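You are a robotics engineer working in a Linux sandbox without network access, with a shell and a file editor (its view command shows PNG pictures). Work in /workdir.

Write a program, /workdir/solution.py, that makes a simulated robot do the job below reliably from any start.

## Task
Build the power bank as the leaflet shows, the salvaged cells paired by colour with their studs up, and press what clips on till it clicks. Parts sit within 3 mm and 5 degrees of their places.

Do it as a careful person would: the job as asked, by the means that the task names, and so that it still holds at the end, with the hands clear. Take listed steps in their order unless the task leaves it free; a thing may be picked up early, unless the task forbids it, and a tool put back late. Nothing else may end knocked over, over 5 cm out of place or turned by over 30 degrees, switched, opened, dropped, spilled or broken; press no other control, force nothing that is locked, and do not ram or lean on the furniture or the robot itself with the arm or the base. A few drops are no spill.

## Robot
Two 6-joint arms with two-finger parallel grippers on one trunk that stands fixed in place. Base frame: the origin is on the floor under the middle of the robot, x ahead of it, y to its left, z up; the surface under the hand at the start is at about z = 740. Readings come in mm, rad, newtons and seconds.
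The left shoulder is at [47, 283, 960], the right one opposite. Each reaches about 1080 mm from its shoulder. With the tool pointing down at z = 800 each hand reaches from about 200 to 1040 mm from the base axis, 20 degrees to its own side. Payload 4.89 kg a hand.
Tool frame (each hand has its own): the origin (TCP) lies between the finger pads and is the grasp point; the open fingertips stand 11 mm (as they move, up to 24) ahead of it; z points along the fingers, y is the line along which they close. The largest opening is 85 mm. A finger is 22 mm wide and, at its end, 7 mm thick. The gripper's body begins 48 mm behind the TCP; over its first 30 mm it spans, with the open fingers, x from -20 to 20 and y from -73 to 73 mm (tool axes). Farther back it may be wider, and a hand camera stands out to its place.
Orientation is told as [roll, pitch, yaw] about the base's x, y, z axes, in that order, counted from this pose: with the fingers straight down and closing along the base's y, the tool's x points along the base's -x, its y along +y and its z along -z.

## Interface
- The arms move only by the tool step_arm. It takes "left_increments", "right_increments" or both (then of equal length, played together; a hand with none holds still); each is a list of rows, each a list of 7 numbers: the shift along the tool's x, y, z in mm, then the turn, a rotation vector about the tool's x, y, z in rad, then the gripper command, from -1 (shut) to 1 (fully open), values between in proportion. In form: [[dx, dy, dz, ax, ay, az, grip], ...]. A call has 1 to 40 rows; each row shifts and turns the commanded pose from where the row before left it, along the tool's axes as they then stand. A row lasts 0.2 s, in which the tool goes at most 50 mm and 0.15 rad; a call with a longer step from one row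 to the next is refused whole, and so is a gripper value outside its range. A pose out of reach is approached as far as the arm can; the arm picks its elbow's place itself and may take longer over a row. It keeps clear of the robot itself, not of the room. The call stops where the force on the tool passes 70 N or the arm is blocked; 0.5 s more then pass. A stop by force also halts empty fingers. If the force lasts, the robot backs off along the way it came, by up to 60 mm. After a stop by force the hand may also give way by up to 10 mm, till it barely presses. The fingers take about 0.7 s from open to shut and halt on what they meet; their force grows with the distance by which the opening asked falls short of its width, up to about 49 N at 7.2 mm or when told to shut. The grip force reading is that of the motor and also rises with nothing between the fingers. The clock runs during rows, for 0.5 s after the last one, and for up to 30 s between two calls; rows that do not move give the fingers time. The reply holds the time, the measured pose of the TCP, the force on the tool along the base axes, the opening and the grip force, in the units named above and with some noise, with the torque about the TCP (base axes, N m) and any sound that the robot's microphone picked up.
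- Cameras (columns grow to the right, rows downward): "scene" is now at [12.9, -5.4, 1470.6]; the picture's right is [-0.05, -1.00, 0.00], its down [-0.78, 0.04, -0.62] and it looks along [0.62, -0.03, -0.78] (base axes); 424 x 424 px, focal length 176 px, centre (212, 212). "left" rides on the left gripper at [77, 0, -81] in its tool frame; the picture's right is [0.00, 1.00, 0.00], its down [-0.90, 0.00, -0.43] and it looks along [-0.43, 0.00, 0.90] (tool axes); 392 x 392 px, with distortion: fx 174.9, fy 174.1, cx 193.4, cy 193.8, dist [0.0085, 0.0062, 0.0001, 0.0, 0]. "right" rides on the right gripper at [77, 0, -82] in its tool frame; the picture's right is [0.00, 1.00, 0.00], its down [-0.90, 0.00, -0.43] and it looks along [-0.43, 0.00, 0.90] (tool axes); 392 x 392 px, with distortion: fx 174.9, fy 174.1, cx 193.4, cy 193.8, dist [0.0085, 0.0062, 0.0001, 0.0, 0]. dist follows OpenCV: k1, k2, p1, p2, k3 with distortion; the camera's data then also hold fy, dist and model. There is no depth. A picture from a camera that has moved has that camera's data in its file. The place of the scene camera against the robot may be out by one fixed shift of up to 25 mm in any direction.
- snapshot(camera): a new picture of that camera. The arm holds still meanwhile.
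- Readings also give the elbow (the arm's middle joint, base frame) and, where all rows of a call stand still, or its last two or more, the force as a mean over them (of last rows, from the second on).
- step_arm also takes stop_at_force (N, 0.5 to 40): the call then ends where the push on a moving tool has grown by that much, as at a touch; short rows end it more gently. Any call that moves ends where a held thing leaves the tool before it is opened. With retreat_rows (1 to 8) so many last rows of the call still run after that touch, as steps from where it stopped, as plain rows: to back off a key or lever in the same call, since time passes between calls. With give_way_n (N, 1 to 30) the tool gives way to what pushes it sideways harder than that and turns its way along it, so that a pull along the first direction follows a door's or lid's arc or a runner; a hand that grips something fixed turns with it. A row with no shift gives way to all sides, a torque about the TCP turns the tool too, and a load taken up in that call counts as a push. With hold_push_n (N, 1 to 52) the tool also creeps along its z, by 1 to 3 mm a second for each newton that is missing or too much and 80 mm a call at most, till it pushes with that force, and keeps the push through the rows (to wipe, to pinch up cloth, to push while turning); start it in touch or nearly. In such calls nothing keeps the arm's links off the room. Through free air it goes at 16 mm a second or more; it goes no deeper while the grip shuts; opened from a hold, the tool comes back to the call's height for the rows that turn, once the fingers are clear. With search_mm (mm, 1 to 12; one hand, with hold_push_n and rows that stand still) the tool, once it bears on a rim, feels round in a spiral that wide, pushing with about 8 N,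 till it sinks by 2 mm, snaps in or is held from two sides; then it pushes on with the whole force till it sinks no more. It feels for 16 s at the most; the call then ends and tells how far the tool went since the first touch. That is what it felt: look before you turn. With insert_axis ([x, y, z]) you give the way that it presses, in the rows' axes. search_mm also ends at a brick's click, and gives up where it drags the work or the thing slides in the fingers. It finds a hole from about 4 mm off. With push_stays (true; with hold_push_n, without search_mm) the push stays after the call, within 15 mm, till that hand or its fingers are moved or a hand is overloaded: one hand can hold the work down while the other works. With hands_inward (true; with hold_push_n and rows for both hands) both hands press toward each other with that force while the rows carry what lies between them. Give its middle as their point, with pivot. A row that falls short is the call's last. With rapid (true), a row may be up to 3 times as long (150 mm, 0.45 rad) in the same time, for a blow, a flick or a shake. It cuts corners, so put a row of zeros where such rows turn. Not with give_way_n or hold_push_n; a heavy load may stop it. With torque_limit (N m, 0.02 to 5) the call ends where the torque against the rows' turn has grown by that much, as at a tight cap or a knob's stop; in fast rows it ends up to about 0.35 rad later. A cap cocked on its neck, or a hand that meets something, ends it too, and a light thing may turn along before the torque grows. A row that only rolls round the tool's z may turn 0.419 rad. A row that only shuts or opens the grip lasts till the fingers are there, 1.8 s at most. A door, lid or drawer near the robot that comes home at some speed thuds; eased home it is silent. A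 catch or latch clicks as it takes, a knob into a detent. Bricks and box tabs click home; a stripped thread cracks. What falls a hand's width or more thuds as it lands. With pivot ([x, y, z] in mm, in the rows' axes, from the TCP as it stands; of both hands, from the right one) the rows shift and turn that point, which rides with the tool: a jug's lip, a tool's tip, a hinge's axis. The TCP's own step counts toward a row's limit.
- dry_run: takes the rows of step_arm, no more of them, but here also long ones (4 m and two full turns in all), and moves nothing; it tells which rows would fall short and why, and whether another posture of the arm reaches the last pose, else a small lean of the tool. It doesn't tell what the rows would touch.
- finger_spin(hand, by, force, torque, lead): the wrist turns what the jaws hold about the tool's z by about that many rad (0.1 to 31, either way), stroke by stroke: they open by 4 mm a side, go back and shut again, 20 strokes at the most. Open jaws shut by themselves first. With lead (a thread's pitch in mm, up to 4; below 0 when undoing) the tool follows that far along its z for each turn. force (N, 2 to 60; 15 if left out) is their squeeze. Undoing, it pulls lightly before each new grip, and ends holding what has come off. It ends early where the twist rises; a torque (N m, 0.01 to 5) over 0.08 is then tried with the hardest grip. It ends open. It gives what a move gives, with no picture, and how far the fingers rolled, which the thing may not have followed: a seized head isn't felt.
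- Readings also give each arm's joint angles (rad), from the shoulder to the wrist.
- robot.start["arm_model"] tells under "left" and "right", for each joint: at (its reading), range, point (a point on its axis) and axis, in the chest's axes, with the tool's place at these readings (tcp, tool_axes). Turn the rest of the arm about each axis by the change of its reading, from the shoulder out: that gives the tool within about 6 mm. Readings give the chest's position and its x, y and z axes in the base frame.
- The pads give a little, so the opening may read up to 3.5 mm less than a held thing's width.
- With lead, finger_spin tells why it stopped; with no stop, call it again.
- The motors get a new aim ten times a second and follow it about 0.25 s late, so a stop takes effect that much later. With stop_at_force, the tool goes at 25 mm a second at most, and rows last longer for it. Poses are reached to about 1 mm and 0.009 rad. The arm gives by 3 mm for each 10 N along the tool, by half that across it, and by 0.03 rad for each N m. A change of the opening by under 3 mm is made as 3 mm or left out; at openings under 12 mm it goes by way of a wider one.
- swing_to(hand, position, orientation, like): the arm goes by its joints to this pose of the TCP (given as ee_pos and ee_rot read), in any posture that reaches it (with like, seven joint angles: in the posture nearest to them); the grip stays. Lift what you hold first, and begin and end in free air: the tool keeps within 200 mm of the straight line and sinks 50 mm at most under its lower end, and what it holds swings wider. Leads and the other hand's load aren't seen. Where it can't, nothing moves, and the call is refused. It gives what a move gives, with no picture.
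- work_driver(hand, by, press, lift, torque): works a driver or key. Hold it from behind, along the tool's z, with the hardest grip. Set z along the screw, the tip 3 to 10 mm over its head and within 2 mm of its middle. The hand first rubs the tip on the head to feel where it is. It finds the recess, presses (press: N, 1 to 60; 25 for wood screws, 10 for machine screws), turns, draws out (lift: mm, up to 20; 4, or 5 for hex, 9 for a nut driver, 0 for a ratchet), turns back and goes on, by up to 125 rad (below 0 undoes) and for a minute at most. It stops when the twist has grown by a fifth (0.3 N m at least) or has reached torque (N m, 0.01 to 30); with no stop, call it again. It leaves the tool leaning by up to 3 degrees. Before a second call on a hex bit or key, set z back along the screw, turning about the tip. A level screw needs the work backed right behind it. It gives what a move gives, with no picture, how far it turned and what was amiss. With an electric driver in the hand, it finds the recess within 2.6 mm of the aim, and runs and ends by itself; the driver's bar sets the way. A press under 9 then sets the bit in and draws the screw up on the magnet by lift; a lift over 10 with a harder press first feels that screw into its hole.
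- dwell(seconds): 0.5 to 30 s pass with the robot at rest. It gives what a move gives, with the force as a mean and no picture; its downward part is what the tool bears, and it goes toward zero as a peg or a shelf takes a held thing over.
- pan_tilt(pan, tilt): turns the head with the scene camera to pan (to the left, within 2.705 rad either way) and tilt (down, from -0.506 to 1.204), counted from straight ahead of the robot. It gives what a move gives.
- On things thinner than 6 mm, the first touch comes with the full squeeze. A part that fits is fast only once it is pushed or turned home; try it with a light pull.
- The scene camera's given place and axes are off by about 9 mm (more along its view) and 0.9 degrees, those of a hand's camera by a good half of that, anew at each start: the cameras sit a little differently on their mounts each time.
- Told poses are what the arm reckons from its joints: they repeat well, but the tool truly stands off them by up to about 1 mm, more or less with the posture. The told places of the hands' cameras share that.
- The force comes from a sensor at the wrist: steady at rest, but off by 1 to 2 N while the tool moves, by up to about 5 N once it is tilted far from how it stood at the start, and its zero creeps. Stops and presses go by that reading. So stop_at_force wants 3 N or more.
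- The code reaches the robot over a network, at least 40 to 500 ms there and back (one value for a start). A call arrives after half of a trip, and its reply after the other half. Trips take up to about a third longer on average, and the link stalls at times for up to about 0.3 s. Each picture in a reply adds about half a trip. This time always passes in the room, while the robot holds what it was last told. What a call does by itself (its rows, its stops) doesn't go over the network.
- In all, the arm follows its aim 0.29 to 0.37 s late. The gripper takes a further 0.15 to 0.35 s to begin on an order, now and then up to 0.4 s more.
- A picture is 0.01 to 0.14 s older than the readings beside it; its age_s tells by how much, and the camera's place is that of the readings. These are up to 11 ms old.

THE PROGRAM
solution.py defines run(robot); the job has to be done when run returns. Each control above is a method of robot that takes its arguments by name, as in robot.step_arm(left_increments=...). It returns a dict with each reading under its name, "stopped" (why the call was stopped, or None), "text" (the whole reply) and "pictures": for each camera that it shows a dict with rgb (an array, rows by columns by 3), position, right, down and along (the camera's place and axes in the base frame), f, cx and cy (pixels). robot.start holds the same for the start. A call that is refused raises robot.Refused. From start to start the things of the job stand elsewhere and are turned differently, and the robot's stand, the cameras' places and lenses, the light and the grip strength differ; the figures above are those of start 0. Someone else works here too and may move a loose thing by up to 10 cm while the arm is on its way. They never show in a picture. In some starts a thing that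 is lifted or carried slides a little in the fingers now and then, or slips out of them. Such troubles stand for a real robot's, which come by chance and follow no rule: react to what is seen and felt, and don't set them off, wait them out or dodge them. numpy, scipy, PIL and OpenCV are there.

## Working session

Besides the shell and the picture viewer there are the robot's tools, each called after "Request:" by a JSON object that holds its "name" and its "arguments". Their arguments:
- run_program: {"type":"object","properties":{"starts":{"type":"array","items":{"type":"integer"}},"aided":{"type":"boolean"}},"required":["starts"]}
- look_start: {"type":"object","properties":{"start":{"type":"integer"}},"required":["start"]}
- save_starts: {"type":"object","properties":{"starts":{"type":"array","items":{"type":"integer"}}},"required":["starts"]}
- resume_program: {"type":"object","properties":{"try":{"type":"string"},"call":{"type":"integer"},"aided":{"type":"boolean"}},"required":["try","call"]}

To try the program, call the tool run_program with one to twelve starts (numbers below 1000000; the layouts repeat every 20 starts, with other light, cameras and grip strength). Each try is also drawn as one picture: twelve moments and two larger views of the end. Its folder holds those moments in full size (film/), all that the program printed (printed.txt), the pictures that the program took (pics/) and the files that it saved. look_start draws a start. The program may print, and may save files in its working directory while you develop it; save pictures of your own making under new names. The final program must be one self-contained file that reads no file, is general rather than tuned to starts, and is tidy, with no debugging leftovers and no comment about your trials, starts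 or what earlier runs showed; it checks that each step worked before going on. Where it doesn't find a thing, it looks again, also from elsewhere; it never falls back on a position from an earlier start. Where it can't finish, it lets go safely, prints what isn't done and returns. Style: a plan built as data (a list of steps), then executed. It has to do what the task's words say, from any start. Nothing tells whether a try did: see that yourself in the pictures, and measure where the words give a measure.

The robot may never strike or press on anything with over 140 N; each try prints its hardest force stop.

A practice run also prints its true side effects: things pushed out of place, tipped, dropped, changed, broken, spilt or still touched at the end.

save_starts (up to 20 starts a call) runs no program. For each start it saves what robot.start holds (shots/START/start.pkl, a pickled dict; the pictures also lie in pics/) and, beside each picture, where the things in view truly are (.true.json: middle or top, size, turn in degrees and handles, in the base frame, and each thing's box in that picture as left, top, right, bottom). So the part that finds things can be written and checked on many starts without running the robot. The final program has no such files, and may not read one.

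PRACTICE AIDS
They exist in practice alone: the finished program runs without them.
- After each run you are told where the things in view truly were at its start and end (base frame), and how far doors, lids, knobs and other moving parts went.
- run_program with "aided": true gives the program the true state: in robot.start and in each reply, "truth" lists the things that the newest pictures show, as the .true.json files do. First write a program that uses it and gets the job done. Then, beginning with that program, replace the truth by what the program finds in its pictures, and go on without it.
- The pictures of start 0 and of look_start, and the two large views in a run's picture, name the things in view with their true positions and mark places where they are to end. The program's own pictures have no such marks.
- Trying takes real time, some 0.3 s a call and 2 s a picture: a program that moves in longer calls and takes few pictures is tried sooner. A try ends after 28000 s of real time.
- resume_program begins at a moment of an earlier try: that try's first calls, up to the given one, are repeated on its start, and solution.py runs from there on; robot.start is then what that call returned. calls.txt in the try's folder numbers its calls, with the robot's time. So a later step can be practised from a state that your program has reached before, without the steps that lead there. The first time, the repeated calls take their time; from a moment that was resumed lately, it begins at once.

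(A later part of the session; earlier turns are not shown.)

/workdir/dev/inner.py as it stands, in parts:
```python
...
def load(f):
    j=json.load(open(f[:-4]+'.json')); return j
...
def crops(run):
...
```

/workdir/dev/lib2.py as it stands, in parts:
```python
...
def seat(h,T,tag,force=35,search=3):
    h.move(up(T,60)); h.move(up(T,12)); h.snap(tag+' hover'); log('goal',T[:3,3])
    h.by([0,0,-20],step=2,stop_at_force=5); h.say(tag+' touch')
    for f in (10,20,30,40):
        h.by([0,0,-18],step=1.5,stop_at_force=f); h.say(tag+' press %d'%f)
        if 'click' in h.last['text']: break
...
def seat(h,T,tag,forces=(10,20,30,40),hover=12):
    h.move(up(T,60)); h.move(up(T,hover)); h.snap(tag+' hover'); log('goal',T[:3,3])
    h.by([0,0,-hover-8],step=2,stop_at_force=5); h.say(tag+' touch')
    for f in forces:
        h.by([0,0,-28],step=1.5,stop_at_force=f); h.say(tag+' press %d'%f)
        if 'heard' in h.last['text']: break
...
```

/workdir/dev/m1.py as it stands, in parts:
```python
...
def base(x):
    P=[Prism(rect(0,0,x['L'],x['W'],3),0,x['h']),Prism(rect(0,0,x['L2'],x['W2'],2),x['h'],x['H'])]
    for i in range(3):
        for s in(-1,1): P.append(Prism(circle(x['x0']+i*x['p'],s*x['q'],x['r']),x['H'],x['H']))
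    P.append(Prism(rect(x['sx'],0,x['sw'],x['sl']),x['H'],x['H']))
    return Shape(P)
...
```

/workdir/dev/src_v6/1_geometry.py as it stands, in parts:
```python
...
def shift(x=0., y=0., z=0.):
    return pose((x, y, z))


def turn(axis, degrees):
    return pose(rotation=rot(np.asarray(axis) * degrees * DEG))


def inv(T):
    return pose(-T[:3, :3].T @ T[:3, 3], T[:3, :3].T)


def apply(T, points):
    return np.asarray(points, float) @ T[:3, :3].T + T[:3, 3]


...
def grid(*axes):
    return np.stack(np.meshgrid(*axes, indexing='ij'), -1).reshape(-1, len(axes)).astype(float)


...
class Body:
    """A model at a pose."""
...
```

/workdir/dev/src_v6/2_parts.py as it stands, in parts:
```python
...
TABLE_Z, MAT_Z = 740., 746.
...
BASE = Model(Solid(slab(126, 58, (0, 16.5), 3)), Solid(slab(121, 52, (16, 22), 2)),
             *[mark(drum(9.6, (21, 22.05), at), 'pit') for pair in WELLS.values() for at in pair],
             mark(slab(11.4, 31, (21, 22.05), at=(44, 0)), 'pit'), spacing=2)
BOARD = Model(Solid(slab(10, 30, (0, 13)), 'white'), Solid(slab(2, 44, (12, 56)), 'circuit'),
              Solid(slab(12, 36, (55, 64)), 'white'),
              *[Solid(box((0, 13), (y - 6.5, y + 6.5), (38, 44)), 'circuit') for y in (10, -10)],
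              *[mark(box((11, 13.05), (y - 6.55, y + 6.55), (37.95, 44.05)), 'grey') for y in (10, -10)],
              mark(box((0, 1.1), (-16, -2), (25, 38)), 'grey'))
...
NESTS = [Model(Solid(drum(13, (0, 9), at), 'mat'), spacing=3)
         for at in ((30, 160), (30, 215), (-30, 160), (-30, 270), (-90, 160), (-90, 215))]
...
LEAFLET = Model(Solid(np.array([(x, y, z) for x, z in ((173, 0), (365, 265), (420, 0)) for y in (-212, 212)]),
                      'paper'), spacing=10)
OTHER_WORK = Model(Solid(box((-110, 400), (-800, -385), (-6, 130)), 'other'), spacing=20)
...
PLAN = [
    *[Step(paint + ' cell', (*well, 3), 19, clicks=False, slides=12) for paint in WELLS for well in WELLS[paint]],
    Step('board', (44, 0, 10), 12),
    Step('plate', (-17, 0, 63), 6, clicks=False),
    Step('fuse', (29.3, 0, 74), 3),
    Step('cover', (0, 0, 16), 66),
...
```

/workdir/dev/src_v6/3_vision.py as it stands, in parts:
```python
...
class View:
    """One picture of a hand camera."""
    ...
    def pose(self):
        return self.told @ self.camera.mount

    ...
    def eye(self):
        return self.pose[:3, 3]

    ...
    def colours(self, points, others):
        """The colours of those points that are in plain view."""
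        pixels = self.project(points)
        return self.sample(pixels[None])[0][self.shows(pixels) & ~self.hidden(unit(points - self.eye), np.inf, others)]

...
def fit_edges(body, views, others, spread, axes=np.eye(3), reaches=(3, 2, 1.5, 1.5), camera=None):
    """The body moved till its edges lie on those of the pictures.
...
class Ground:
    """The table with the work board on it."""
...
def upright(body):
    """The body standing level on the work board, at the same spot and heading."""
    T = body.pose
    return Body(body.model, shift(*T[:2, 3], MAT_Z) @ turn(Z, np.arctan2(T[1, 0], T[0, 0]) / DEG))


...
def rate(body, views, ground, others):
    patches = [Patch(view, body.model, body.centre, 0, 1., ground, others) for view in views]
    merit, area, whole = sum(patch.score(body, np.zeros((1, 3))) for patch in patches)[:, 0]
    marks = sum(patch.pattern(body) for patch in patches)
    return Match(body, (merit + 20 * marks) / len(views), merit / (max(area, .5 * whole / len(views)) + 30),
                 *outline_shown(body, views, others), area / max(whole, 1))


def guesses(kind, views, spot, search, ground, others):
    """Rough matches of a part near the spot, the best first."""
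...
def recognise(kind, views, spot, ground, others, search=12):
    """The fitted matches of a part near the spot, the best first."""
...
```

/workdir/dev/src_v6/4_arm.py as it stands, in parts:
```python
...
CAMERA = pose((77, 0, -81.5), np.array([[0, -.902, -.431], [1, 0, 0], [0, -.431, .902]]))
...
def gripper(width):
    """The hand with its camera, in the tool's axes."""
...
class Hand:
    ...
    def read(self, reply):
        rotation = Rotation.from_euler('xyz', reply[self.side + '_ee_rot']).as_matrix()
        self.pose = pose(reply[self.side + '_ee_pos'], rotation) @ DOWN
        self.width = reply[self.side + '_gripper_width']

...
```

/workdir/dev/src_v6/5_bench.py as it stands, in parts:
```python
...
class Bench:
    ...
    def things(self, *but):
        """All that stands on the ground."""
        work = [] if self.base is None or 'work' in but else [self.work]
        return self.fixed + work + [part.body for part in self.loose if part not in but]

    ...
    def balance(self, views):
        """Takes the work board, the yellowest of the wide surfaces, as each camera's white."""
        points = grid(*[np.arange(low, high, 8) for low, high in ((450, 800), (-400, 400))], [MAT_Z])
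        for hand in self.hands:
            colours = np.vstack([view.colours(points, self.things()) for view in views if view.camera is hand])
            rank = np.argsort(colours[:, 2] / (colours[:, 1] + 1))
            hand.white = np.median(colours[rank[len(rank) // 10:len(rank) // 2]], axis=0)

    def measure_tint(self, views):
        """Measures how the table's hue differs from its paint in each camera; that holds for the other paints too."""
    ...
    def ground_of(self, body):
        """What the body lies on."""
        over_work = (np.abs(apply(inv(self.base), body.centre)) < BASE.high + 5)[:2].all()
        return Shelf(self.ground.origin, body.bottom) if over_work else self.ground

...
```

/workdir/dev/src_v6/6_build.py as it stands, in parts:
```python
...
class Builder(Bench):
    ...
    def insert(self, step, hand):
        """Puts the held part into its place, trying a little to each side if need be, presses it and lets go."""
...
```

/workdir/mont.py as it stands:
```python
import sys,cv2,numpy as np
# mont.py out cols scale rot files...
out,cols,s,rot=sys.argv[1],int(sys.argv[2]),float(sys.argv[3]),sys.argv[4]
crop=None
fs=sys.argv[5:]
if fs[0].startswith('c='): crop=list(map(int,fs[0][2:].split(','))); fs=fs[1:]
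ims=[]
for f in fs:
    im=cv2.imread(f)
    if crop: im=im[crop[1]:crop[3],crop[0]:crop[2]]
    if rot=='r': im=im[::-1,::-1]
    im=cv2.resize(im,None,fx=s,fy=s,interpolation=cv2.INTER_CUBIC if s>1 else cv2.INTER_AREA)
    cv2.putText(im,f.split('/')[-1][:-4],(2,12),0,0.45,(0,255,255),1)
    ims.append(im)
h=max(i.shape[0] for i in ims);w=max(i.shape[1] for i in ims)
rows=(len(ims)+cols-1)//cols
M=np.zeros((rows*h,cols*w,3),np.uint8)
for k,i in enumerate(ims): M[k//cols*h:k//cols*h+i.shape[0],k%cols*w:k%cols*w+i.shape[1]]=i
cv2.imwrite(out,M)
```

```bash
cd /workdir; ls runs/031_start1908/pics/*.png | sed 's/.*\///; s/.png//' | sort -n | awk -F_ '$1<60 || ($1>285 && $1<370)' | tr '\n' ' '; sed -n '/def things/,/def floor/p' src/5_bench.py; sed -n '/def snapshot/,/def measure_tint/p' src/5_bench.py; cat dev/x6.py; cat src/4_arm.py
```

```text
000_left 000_right 000_scene 004_left 006_left 010_right 013_right 016_right 018_right 021_right 023_right 026_right 028_right 032_left 035_left 037_left 040_left 042_left 045_left 048_left 051_left 293_left 295_left 298_right 300_right 304_right 309_left 311_left 323_left 325_left 327_left 330_left 332_left 334_left 336_left 338_left 341_right 343_right 345_right 347_right 351_left 353_left 356_right 358_right 360_right 363_right 366_left 368_left     def things(self, *but):
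        """All that stands on the ground."""
        work = [] if self.base is None or 'work' in but else [self.work]
        return self.fixed + work + [part.body for part in self.loose if part not in but]

    def floor(self):
    def snapshot(self, hand):
        view = View(self.robot.snapshot(camera=hand.side)['pictures'][hand.side], hand)
        view.hands = [h.bodies()[0] for h in self.hands]
        return view

    def look(self, hand, T):
        self.travel(hand, T)
        return self.snapshot(hand)

    def viewpoints(self, hand, target, things, used=(), distance=185):
        """Two poses, far apart and unlike those used, from which the hand's camera sees the target."""
        found = {}
        for yaw in (-60, 60, -30, 30, -95, 95, 0, -130, 130, -15, 15):
            if len(found) == 2 or any(abs(yaw - y) < 70 for y in found) or any(abs(yaw - y) < 30 for y in used):
                continue
            for more, pitch in product((0, 30, 60), (-12, 5)):
                T = aim(target, distance + more, yaw, pitch, 0, -4)
                eye = (T @ CAMERA)[:3, 3]
                in_view = all(body.cast(eye, unit([target - eye]))[0] > distance + more for body in things)
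                if in_view and self.is_free(hand, T, 12):
                    found[yaw] = T
                    break
        return found

    def views_of(self, hand, target, things, used=(), distance=185):
        """Pictures of the target from two sides, by their yaw."""
        self.park(self.other(hand))
        poses = self.viewpoints(hand, target, things, used, distance)
        order = sorted(poses, key=lambda yaw: -poses[yaw][:3, 0] @ hand.pose[:3, 0])
        return {yaw: self.look(hand, poses[yaw]) for yaw in order}

    def overview(self, round_):
        """Pictures of the whole bench from above; from other places in each round."""
        views = []
        for hand in self.hands:
            self.park(self.other(hand))
            views += [self.look(hand, tool(np.array(spot) * (1, hand.sign, 1), yaw * hand.sign))
                      for spot, yaw in SURVEYS[round_ % len(SURVEYS)]]
        return views

    def balance(self, views):
        """Takes the work board, the yellowest of the wide surfaces, as each camera's white."""
        points = grid(*[np.arange(low, high, 8) for low, high in ((450, 800), (-400, 400))], [MAT_Z])
        for hand in self.hands:
            colours = np.vstack([view.colours(points, self.things()) for view in views if view.camera is hand])
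            rank = np.argsort(colours[:, 2] / (colours[:, 1] + 1))
            hand.white = np.median(colours[rank[len(rank) // 10:len(rank) // 2]], axis=0)

    def measure_tint(self, views):


def put_on_work(B, name, at):
    kind = KINDS[name]; part, views = B.find(kind)
    hand, grasp, opening = B.picks(part, kind.grasps, 16)[0]
    B.locate_work(hand); B.pick(part, views, hand, grasp, opening)
    shelf = Shelf(B.ground.origin, MAT_Z + COVER_TOP + 2); held = hand.held
    for yaw in (0, 180, 90, -90):
        R = pose(rotation=B.base[:3, :3]) @ turn(Z, yaw) @ standing_on(uppermost(part.body))
        T = shelf.lay(kind.model, R, apply(B.base, (*at, 0))).pose @ inv(held.body.pose)
        if hand.reaches(T, shift(z=30) @ T): break
    B.travel(hand, shift(z=25) @ T); hand.feel(shift(z=-3) @ T, 4, step=3); B.let_go(hand, 8, 50)

def run(robot):
    B = restore(robot, '021_start12', 12, 342)
    try:
        put_on_work(B, 'button', (50, 15))
        B.fit(B.to_do[0])
        B.fit(B.to_do[0])
        put_on_work(B, 'handle', (8, 14))
        B.survey = lambda *a, f=B.survey: f(*a) if a[0] != 'skip' else None
        B.find_base = lambda: 'skip'
        B.build(); B.free_hands()
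    except Exception as e: log('EXC', repr(e), [f.lineno for f in traceback.extract_tb(e.__traceback__)])
    pickle.dump(_SH, open('shots.pkl', 'wb'))


# -------------------------------------------------------------------------------------------- arms

DOWN = turn(Y, 180)     # the tool's axes with the fingers straight down
WIDEST = 85.
SOUNDS = {'snap': 'click', 'click': 'click', 'pop': 'pop'}      # of a clip that takes, and of one that comes off
CAMERA = pose((77, 0, -81.5), np.array([[0, -.902, -.431], [1, 0, 0], [0, -.431, .902]]))


class Trouble(Exception):
    """A step did not go as it should."""


@lru_cache(None)
def gripper(width):
    """The hand with its camera, in the tool's axes."""
    h, t = width / 2, tip(width)
    links = [(11, [(h, t), (h + 7, t), (h + 8, t - 38), (h, t - 38)]),
             (11, [(h + 6, t - 8), (h + 12.5, t - 17), (h + 14, t - 40), (h + 6, t - 40)]),
             (14, [(h + 2, t - 36), (h + 14, t - 36), (h + 31, t - 46), (h + 31, t - 57), (h + 2, t - 48)]),
             (20, [(h + 1, t - 39), (h + 12, t - 39), (h + 13, t - 50), (19, -80), (7, -80), (7, -72)]),
             (10, [(h + 20, t - 50), (h + 31, t - 50), (70, -75), (66, -96), (30, -96)])]
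    fingers = [Solid(np.array([(x, side * y, z) for x in (-half, half) for y, z in outline]), 'hand')
               for half, outline in links for side in (1, -1)]
    palm = Solid(np.r_[lathe((43, -200), (43, -95)), box((-28, 28), (-30, 30), (-64,))], 'hand')
    return Model(*fingers, palm, Solid(box((40, 105), (-24, 24), (-122, -84)), 'hand'), spacing=4)


def tool(position, yaw=0., pitch=0.):
    return pose(position) @ turn(Z, yaw) @ turn(Y, pitch) @ DOWN


def aim(target, distance, yaw, pitch, right=0., down=0.):
    """The tool's pose at which its camera has the target so many degrees off the picture's middle."""
    point = apply(CAMERA, distance * unit([np.tan(right * DEG), np.tan(down * DEG), 1]))
    return tool(target, yaw, pitch) @ pose(-point)


def raised(T, height):
    return shift(z=max(0., height - T[2, 3])) @ T


class Hand:
    """An arm with its gripper and camera."""

    def __init__(self, robot, side, heard):
        self.robot, self.side, self.sign, self.heard = robot, side, 1 if side == 'left' else -1, heard
        self.mount, self.white, self.tint = np.eye(4), np.ones(3), np.zeros(3)
        self.opening, self.held = WIDEST, None
        self.read(robot.start)
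        arm = robot.start['arm_model'][side]
        points, across = np.array(arm['point']), np.array(arm['axis'][1])
        self.shoulder = points[0] + robot.start['chest position']
        self.offset = (points[6] - points[0]) @ across
        reach, along = arm['tcp'] - points[5], np.array(arm['axis'][6])
        self.wrist = np.linalg.norm(np.cross(reach, along)), abs(reach @ along)
        self.length = sum(np.linalg.norm(np.cross(points[b] - points[a], across)) for a, b in ((1, 3), (3, 4)))

    def read(self, reply):
        rotation = Rotation.from_euler('xyz', reply[self.side + '_ee_rot']).as_matrix()
        self.pose = pose(reply[self.side + '_ee_pos'], rotation) @ DOWN
        self.width = reply[self.side + '_gripper_width']

    @property
    def holds(self):
        return self.held is not None and self.width > max(self.opening + 1.2, self.held.grasp.width - 5)

    def bodies(self, T=None, opening=None):
        """The hand and what it holds, as they are or as they would be."""
        T = self.pose if T is None else T
        width = self.width if opening is None or self.held else opening
        return [Body(gripper(round(width)), T)] + ([self.held.body.moved(T)] if self.held else [])

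    def posture(self, T):
        """The arm's heading, the roll of its wrist (degrees), and whether it gets there with ease."""
        wrist = T[:3, 3] - self.wrist[1] * T[:3, 2] - self.shoulder
        heading = np.arctan2(wrist[1], wrist[0]) - np.arcsin(self.offset / max(np.hypot(*wrist[:2]), 200))
        across = np.array([-np.sin(heading), np.cos(heading), 0])
        link = unit(np.cross(T[:3, 2], across))
        span = np.linalg.norm(np.cross(wrist - self.wrist[0] * link, across)) / self.length
        roll = np.arctan2(-link @ T[:3, 1], -link @ T[:3, 0]) / DEG
        clear = (self.shoulder + wrist - self.wrist[0] * link)[2] > MAT_Z + 160
        return heading / DEG, roll, clear and .3 < span < .975 and abs(T[:3, 2] @ across) < .92 and abs(roll) < 165

    def reaches(self, *poses):
        return all(self.posture(T)[2] for T in poses)

    def way(self, start, end, step):
        """Poses along the straight line, no more than `step` mm apart. The wrist never winds past its stop."""
        def parts(T):
            swing = unit(np.cross(-Z, T[:3, 2])) * angle(-Z, T[:3, 2]) * DEG
            flat, heading = rot(-swing) @ (T @ DOWN)[:3, :3], self.posture(T)[0] * DEG
            twist = (np.arctan2(flat[1, 0], flat[0, 0]) - heading + np.pi) % (2 * np.pi) + heading - np.pi
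            return np.r_[T[:3, 3], swing[:2], twist]

        a, b = parts(start), parts(end)
        count = int(max(np.linalg.norm((b - a)[:3]), 340 * np.linalg.norm((b - a)[3:])) / step) + 1
        return [pose(c[:3], rot([*c[3:5], 0]) @ rot(c[5] * Z)) @ DOWN for c in np.linspace(a, b, count + 1)[1:]]

    def play(self, poses, **options):
        """Runs through the poses and gives the last reply."""
        steps = [inv(a) @ b for a, b in zip([self.pose] + poses, poses)]
        rows = [[*map(float, D[:3, 3]), *map(float, rotvec(D)), 2 * self.opening / WIDEST - 1] for D in steps]
        for first in range(0, len(rows), 40):
            reply = self.robot.step_arm(**{self.side + '_increments': rows[first:first + 40]}, **options)
            self.read(reply)
            self.heard.update(SOUNDS[word] for word in re.findall(r'\w+', reply['text']) if word in SOUNDS)
            if self.held and not self.holds:
                raise Trouble(f'the {self.held.kind.name} slipped out of the fingers')
            if reply['stopped']:
                break
        return reply

    def move(self, *stops, step=45):
        """Goes through free air."""
        poses = [T for a, b in zip((self.pose, *stops), stops) for T in self.way(a, b, step)]
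        reply = self.play(poses + poses[-1:])
        if reply['stopped'] or np.linalg.norm((self.pose - stops[-1])[:3, 3]) > 30:
            raise Trouble(f'the {self.side} arm was held up: {reply["stopped"]}')

    def settle(self, T):
        """Goes to the pose as exactly as the arm can."""
        for _ in range(4):
            error = inv(self.pose) @ T
            if np.linalg.norm(error[:3, 3]) < .6 and np.linalg.norm(rotvec(error)) < .6 * DEG:
                return
            self.move(T, step=25)

    def feel(self, T, force, step=4.):
        """Goes toward the pose till the push has grown by that force. Tells whether it did."""
        return bool(self.play(self.way(self.pose, T, step), stop_at_force=force)['stopped'])

    def grip(self, opening):
        self.opening = opening
        self.play([self.pose] * 3)
```

```bash
cd /workdir; cat > dev/off.py <<'E'
# offline: rebuild views from an unaided run's pictures
import sys,glob,json,pickle,os
import numpy as np, cv2
src=''.join(open(f).read() for f in sorted(glob.glob('/workdir/src/*.py')))
exec(src)
np.set_printoptions(suppress=True,precision=1,linewidth=200)
class Cam:
    def __init__(s,side): s.side=side; s.mount=np.eye(4); s.white=np.ones(3); s.tint=np.zeros(3)
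def files(run):
    fs=[f for f in glob.glob(f'/workdir/runs/{run}/pics/*.png') if 'scene' not in f and not os.path.basename(f).startswith('000')]
    return {int(os.path.basename(f).split('_')[0]):f for f in fs}
class Off(Bench):
    def __init__(s,run,base_xy):
        s.hands=[Cam('left'),Cam('right')]; s.fs=files(run); s.ground=Ground(); s.fixed=[]; s.base=None
        s.loose,s.done,s.false_leads=[],[],[]
        ns=sorted(s.fs); sv=[s.view(n) for n in ns[:4]]; s.balance(sv)
        rough=Body(BASE,shift(*base_xy,MAT_Z)@turn(Z,-90))
        for hand,nn in ((s.hands[1],ns[4:10]),(s.hands[0],ns[10:16])):
            views=[s.view(n) for n in nn]; assert all(v.camera is hand for v in views)
            outline=fit_edges(Body(BASE.bare,rough.pose),views,[],(20,20,.4,.01,.01,10),reaches=(14,12,10,8,6,4,3,2),camera=hand)
            rough=upright(fit_edges(upright(Body(BASE,outline.pose)),views,[],(20,20,.02,.01,.01,10),camera=hand))
            around=apply(rough.pose,grid(np.arange(-200,200,10),np.arange(-130,130,10),[0]))
            hand.white=np.median(np.vstack([v.colours(around,[rough]) for v in views]),axis=0)
        s.base=rough.pose; s.ground=Ground(np.r_[rough.pose[:2,3],MAT_Z])
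        s.fixed=[Body(m,pose(s.ground.origin)) for m in (*NESTS,LEAFLET,OTHER_WORK)]
        s.measure_tint(sv)
    def view(s,n,width=85):
        f=s.fs[n]; pic=json.load(open(f[:-4]+'.json')); pic['rgb']=cv2.imread(f)[...,::-1]
        v=View(pic,s.hands['right' in f]); v.hands=[Body(gripper(width),v.told@inv(CAMERA))]
        return v
def eul(T): return Rotation.from_matrix(T[:3,:3]).as_euler('xyz',True)
def show(m,kind,ref=None):
    return 'c%s e%s merit %.0f share %.2f outl %.2f view %.2f sure %d'%(m.body.centre,eul(m.body.pose),m.merit,m.share,m.outline,m.in_view,m.sure)
E
cat > /tmp/t1.py <<'E'
exec(open('/workdir/dev/off.py').read())
B=Off('031_start1908',(599,0)); print(B.base[:3,3],eul(B.base))
B.done=PLAN[:6]
step=PLAN[6]; seat=Body(BOARD,B.base@pose(step.home)); print('seat',seat.centre)
for ns in ([323,325],[323,325,327,330],[360,363]):
    views=[B.view(n) for n in ns]; g=B.ground_of(seat); others=B.things()
    print(ns,'seat rate',show(rate(seat,views,g,others),step.kind))
    f=fit_edges(seat,views,others,(3,3,3,4,4,4),reaches=(4,3,2,1.5)); print('  fitted',show(rate(f,views,g,others),step.kind))
    for m in guesses(step.kind,views,seat.centre,30,g,others)[:4]: print('   guess',m.body.centre,eul(m.body.pose),round(m.merit))
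    for m in recognise(step.kind,views,seat.centre,g,others,30)[:4]: print('   rec',show(m,step.kind))
E
python3 /tmp/t1.py; python3 mont.py /tmp/a.png 4 1.0 r runs/031_start1908/pics/{304_right,309_left,311_left,323_left}.png; cat runs/031_start1908/calls.txt | sed -n 262,290p | tr '\n' ';'
```

```text
[597.8  -0.1 746. ] [  0.    0.  -90.1]
seat [597.8 -47.6 788. ]
[323, 325] seat rate c[597.8 -47.6 788. ] e[  0.    0.  -90.1] merit 61 share -0.04 outl 0.68 view 0.88 sure 0
  fitted c[598.3 -47.5 789.5] e[  0.7  -0.1 -90.7] merit 194 share -0.03 outl 0.86 view 0.88 sure 0
   guess [594.8 -30.1 765.5] [-90.  90.   0.] 66
   guess [594.8 -24.3 765.5] [90. 90.  0.] 48
   guess [591.9 -18.4 765.5] [105.  90.   0.] 21
   guess [591.9 -18.4 765.5] [-75.  90.   0.] 16
   rec c[588.2 -27.7 769.2] e[99.9 86.3 14.5] merit 4 share 0.03 outl 0.42 view 0.40 sure 0
   rec c[588.3 -28.2 769.1] e[-66.5  86.2  28. ] merit -38 share 0.02 outl 0.47 view 0.39 sure 0
   rec c[588.8 -28.5 768.3] e[  1.2 -83.   88.9] merit -66 share -0.07 outl 0.64 view 0.36 sure 0
   rec c[588.4 -29.  768.1] e[  38.   -83.8 -126.3] merit -146 share -0.09 outl 0.71 view 0.33 sure 0
[323, 325, 327, 330] seat rate c[597.8 -47.6 788. ] e[  0.    0.  -90.1] merit 101 share 0.01 outl 0.61 view 0.86 sure 0
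  fitted c[598.2 -47.2 789.5] e[  0.3   0.3 -91. ] merit 243 share 0.04 outl 0.78 view 0.85 sure 0
   guess [594.8 -30.1 765.5] [90. 90.  0.] 1
   guess [594.8 -30.1 765.5] [-90.  90.   0.] -8
   guess [594.8 -30.1 765.5] [105.  90.   0.] -42
   guess [597.8 -30.1 765.5] [-75.  90.   0.] -53
   rec c[590.8 -28.9 766.6] e[158.9  88.3  69.6] merit 32 share 0.06 outl 0.27 view 0.32 sure 0
   rec c[590.4 -28.9 766.4] e[173.2  88.4 -95.3] merit -82 share -0.01 outl 0.27 view 0.32 sure 0
   rec c[589.6 -28.8 766.2] e[164.1 -88.  -74.1] merit -84 share -0.08 outl 0.40 view 0.27 sure 0
   rec c[589.6 -28.3 766.3] e[-65.1 -87.2 -25. ] merit -122 share -0.10 outl 0.37 view 0.26 sure 0
[360, 363] seat rate c[597.8 -47.6 788. ] e[  0.    0.  -90.1] merit 175 share 0.09 outl 0.69 view 0.87 sure 0
  fitted c[598.5 -48.1 789.6] e[  0.6  -0.1 -89.5] merit 291 share 0.12 outl 0.85 view 0.88 sure 0
   guess [612.3 -21.3 765.5] [ 60. -90.   0.] 407
   guess [609.4 -30.1 765.5] [-135.  -90.    0.] 387
   guess [612.3 -21.3 765.5] [ 45. -90.   0.] 363
   guess [606.5 -18.4 765.5] [135. -90.   0.] 322
   rec c[611.9 -17.2 764. ] e[-107.4  -88.9  167.2] merit -22 share -0.01 outl 0.20 view 0.09 sure 0
   rec c[611.6 -16.6 762.9] e[ 55.7  87.7 117.8] merit -56 share -0.08 outl 0.19 view 0.11 sure 0
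   rec c[611.7 -16.9 764.1] e[114.7 -88.8 125.1] merit -67 share -0.05 outl 0.16 view 0.11 sure 0
   rec c[611.7 -15.9 763.3] e[-146.8   89.    96.5] merit -69 share -0.07 outl 0.25 view 0.11 sure 0
262 541.8 s step_arm;263 544.7 s step_arm;264 548.4 s step_arm;265 548.8 s snapshot;266 554.1 s step_arm;267 554.5 s snapshot;268 558.4 s step_arm;269 559.8 s step_arm;270 563.5 s step_arm;271 566.3 s step_arm;272 568.3 s step_arm;273 570.6 s step_arm;274 574.7 s step_arm;275 577.5 s step_arm;276 579.6 s step_arm;277 583.1 s step_arm;278 583.4 s snapshot;279 588.3 s step_arm;280 588.7 s snapshot;281 592.0 s step_arm;282 592.3 s snapshot;283 597.2 s step_arm;284 597.6 s snapshot;285 602.9 s step_arm;286 603.2 s snapshot;287 605.7 s step_arm;288 606.1 s snapshot;289 609.5 s step_arm;290 609.9 s snapshot;<sys>:0: UserWarning: Gimbal lock detected. Setting third angle to zero since it is not possible to uniquely determine all angles.
```

View /tmp/a.png

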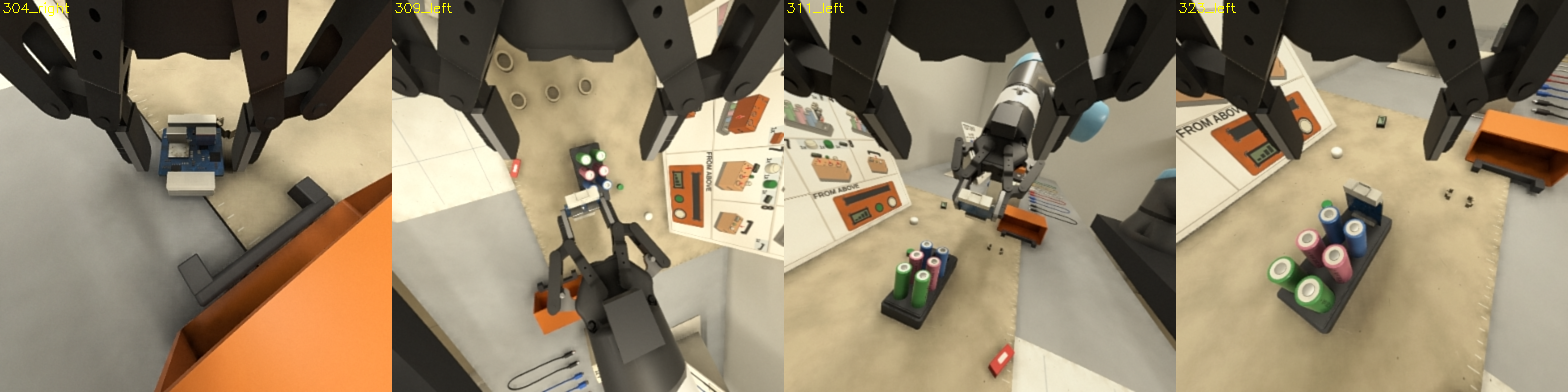

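```bash
cd /workdir; cat > dev/seq.py <<'E'
import sys,glob,cv2,numpy as np
sys.path.insert(0,'/workdir/dev')
import inner
# seq.py run x y from to [scale]
run,x,y,a,b=sys.argv[1],*map(int,sys.argv[2:6]); s=float(sys.argv[6]) if len(sys.argv)>6 else .6
inner.centre=lambda run: np.array([x,y,790.])
num=lambda f:int(f.split('/')[-1].split('_')[0])
ims=[]
for f,im in sorted(inner.crops('/workdir/runs/'+run),key=lambda c:num(c[0])):
    if a<=num(f)<=b:
        im=cv2.resize(im,None,fx=s,fy=s,interpolation=cv2.INTER_AREA); cv2.putText(im,f.split('/')[-1][:-4],(2,12),0,0.4,(0,255,255),1); ims.append(im)
cols=int(1500/(260*s))
while len(ims)%cols: ims.append(ims[0]*0)
cv2.imwrite('/tmp/seq.png',np.vstack([np.hstack(ims[i:i+cols]) for i in range(0,len(ims),cols)]))
E
python3 dev/seq.py 031_start1402 599 -100 200 470 0.8; cp /tmp/seq.png /tmp/a.png; python3 dev/seq.py 031_start1806 649 50 140 600 0.65
```

```text
(no output)
```

View /tmp/a.png

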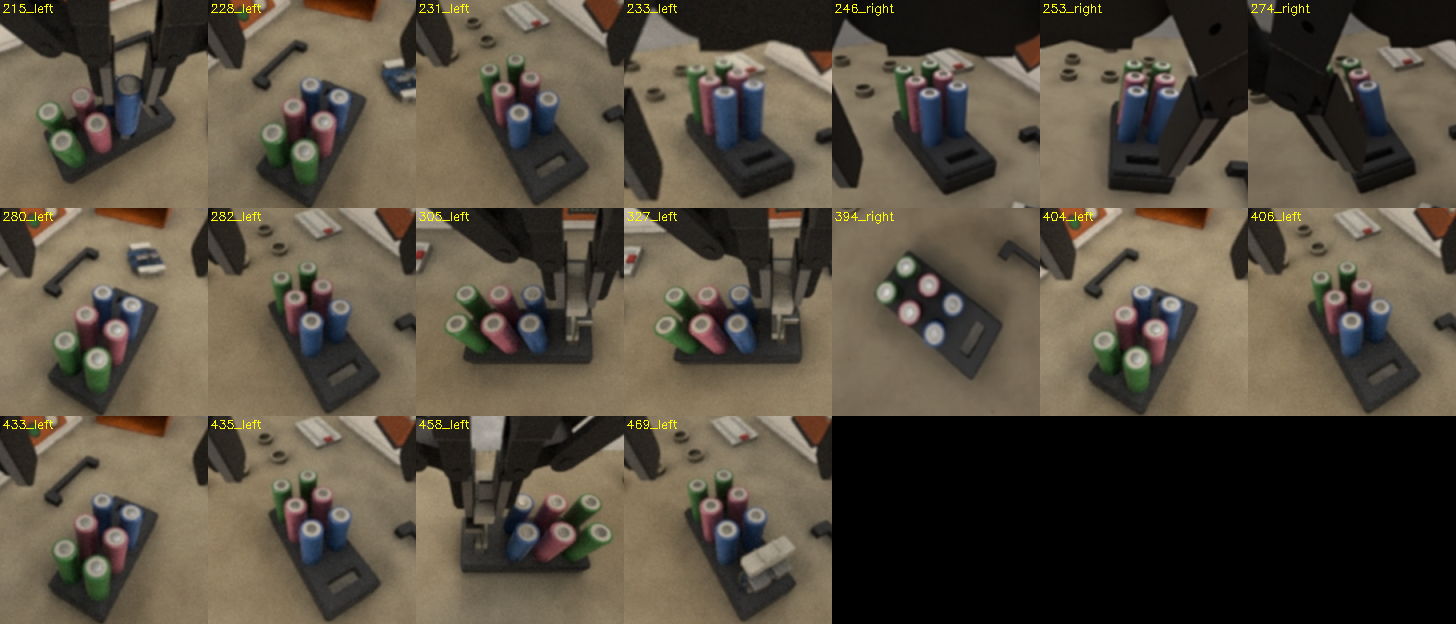

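View /tmp/seq.png

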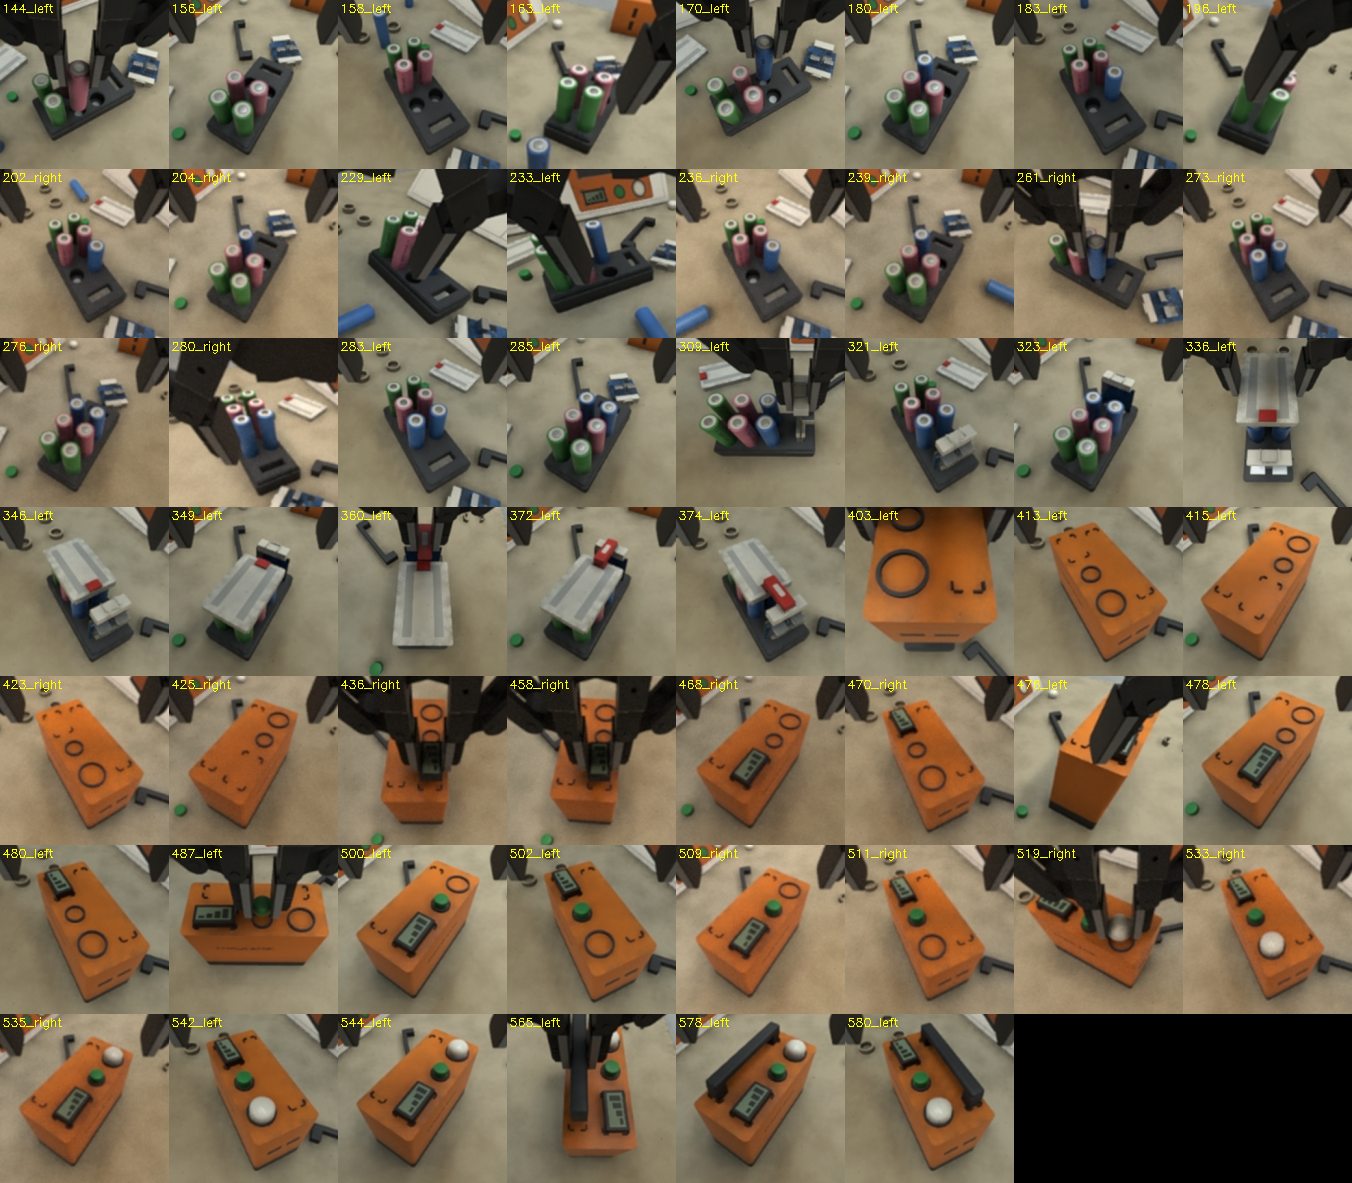

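```bash
cd /workdir; cat dev/slips.py; for f in runs/0{18,19,20,21,22,26,28}*/log.txt; do grep -B4 -H "slipped" $f | grep -E "TROUBLE.*slipped|arm|line_up|lower|pass_on|grip" | tail -n 100 | cut -c1-190 | grep -B1 "slipped" ; done 2>/dev/null | sed 's/runs\///; s/log.txt//' | grep -v '^--' | head -70
```

```text
import re,sys,glob,pickle,numpy as np
key={'board':'power board','cover':'cover','plate':'plate','fuse':'fuse','display':'display','button':'button','lens':'lens','handle':'handle'}
for f in sorted(sum([glob.glob(p+'/log.txt') for p in sys.argv[1:]],[])):
    L=open(f).read().split('\n'); S=None
    for i,l in enumerate(L):
        m=re.search(r'#(\d+) !! TROUBLE in play the (.*) slipped',l)
        if m:
            S=S or pickle.load(open(f.replace('log.txt','shots.pkl'),'rb')); n=int(m[1]); k=key.get(m[2],m[2].replace(' cell',' round cell'))
            ctx=[x.split()[2] for x in L[:i] if len(x.split())>2 and x.split()[2] in('grip','pass_on','line_up','lower','set_down','pick')][-1]
            after=next(([(t['centre'],t['tilt']) for t in s['truth'] if k in t['name']] for s in S if s['n']>n and any(k in t['name'] for t in s['truth'])),None)
            prev=[s for s in S if s['n']<n][-1]; snd=[x.split('heard:')[1][:8] for x in L[i-1:i+2] if 'heard' in x]
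            print(f[5:-8],n,m[2],ctx,snd,after)
018_start0/- 151 #72    arm l [] [577.3, 244.1, 853.3] F [-0.4, -0.1, -0.8] w 15.2 stopped in row 5 (left hand): the held thing left the tool; the commanded pose is now the measu
018_start0/: 151 #72 !! TROUBLE in play the green cell slipped out of the fingers
018_start0/- 739 #352    arm r [] [705.3, -39.3, 890.2] F [-0.1, 0.3, 0.5] w 15.6 heard: thud | stopped in row 7 (right hand): the held thing left the tool; the commanded pose is
018_start0/: 739 #352 !! TROUBLE in play the display slipped out of the fingers
018_start1/- 795 #386    arm l [] [687.7, 345.8, 983.5] F [0.3, -0.2, 0.0] w 54.8 heard: thud | stopped in row 12 (left hand): the held thing left the tool; the commanded pose is
018_start1/: 795 #386 !! TROUBLE in play the cover slipped out of the fingers
018_start3/- 746 #388    arm r [] [549.0, -58.4, 804.3] F [0.4, -0.2, -1.2] w 10.9 stopped in row 5 (right hand): the held thing left the tool; the commanded pose is now the meas
018_start3/: 746 #388 !! TROUBLE in play the button slipped out of the fingers
018_start8/- 119 #71    arm l [] [536.8, 204.1, 853.3] F [0.0, 0.2, -0.2] w 15.2 stopped in row 5 (left hand): the held thing left the tool; the commanded pose is now the measure
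018_start8/: 119 #71 !! TROUBLE in play the green cell slipped out of the fingers
018_start8/- 230 #144    arm l [] [581.7, 352.2, 847.8] F [-0.1, -0.3, 0.4] w 14.8 stopped in row 5 (left hand): the held thing left the tool; the commanded pose is now the measu
018_start8/: 230 #144 !! TROUBLE in play the pink cell slipped out of the fingers
018_start8/- 255 #159    arm l [] [583.5, 352.7, 847.6] F [-0.2, -0.1, 0.0] w 14.4 stopped in row 5 (left hand): the held thing left the tool; the commanded pose is now the measu
018_start8/: 255 #159 !! TROUBLE in play the pink cell slipped out of the fingers
021_start17/- 902 #441    arm r [] [679.6, -86.2, 891.6] F [0.5, 0.3, -0.3] w 19.6 stopped in row 4 (right hand): the held thing left the tool; the commanded pose is now the meas
021_start17/: 902 #441 !! TROUBLE in play the handle slipped out of the fingers
021_start18/- 218 #123    arm l [] [630.3, 331.4, 853.4] F [-0.1, 0.3, -0.1] w 14.4 stopped in row 5 (left hand): the held thing left the tool; the commanded pose is now the meas
021_start18/: 218 #123 !! TROUBLE in play the pink cell slipped out of the fingers
021_start18/- 248 #139    arm l [] [636.2, 16.9, 890.9] F [-0.3, -0.1, -0.4] w 13.7 stopped in row 11 (left hand): the held thing left the tool; the commanded pose is now the mea
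021_start18/: 248 #139 !! TROUBLE in play the pink cell slipped out of the fingers
021_start18/-1003 #523    arm r [] [615.9, -293.2, 801.8] F [0.3, 0.3, -0.4] w 18.4 stopped in row 5 (right hand): the held thing left the tool; the commanded pose is now the mea
021_start18/:1003 #523 !! TROUBLE in play the handle slipped out of the fingers
021_start19/- 626 #312    arm l [] [592.6, -176.8, 894.3] F [0.5, -1.3, 0.1] w 68.4 stopped in row 4 (left hand): the held thing left the tool; the commanded pose is now the meas
021_start19/: 626 #312 !! TROUBLE in play the cover slipped out of the fingers
021_start7/-  90 #47    arm l [] [652.2, 212.2, 854.5] F [-0.3, -0.4, -0.3] w 14.4 stopped in row 5 (left hand): the held thing left the tool; the commanded pose is now the measu
021_start7/:  90 #47 !! TROUBLE in play the green cell slipped out of the fingers
021_start7/- 397 #235    arm r [] [563.1, -115.3, 800.0] F [-0.2, 0.0, -0.7] w 39.6 stopped in row 5 (right hand): the held thing left the tool; the commanded pose is now the mea
021_start7/: 397 #235 !! TROUBLE in play the board slipped out of the fingers
028_start40/- 273 #175    arm l [] [671.7, 259.3, 854.0] F [0.7, -0.2, -0.6] w 14.3 stopped in row 5 (left hand): the held thing left the tool; the commanded pose is now the meas
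028_start40/: 273 #175 !! TROUBLE in play the blue cell slipped out of the fingers
028_start43/- 512 #264    arm l [] [669.5, 23.0, 890.0] F [-0.5, 0.8, -0.2] w 47.2 heard: thud | stopped in row 9 (left hand): the held thing left the tool; the commanded pose is
028_start43/: 512 #264 !! TROUBLE in play the plate slipped out of the fingers
028_start46/- 232 #130    arm l [] [655.0, 365.2, 854.3] F [-0.2, 0.2, -0.5] w 14.3 stopped in row 5 (left hand): the held thing left the tool; the commanded pose is now the meas
028_start46/: 232 #130 !! TROUBLE in play the pink cell slipped out of the fingers
028_start48/- 312 #165    arm l [] [716.1, 248.1, 853.0] F [-0.2, -0.2, 0.2] w 15.1 stopped in row 5 (left hand): the held thing left the tool; the commanded pose is now the meas
028_start48/: 312 #165 !! TROUBLE in play the blue cell slipped out of the fingers
```

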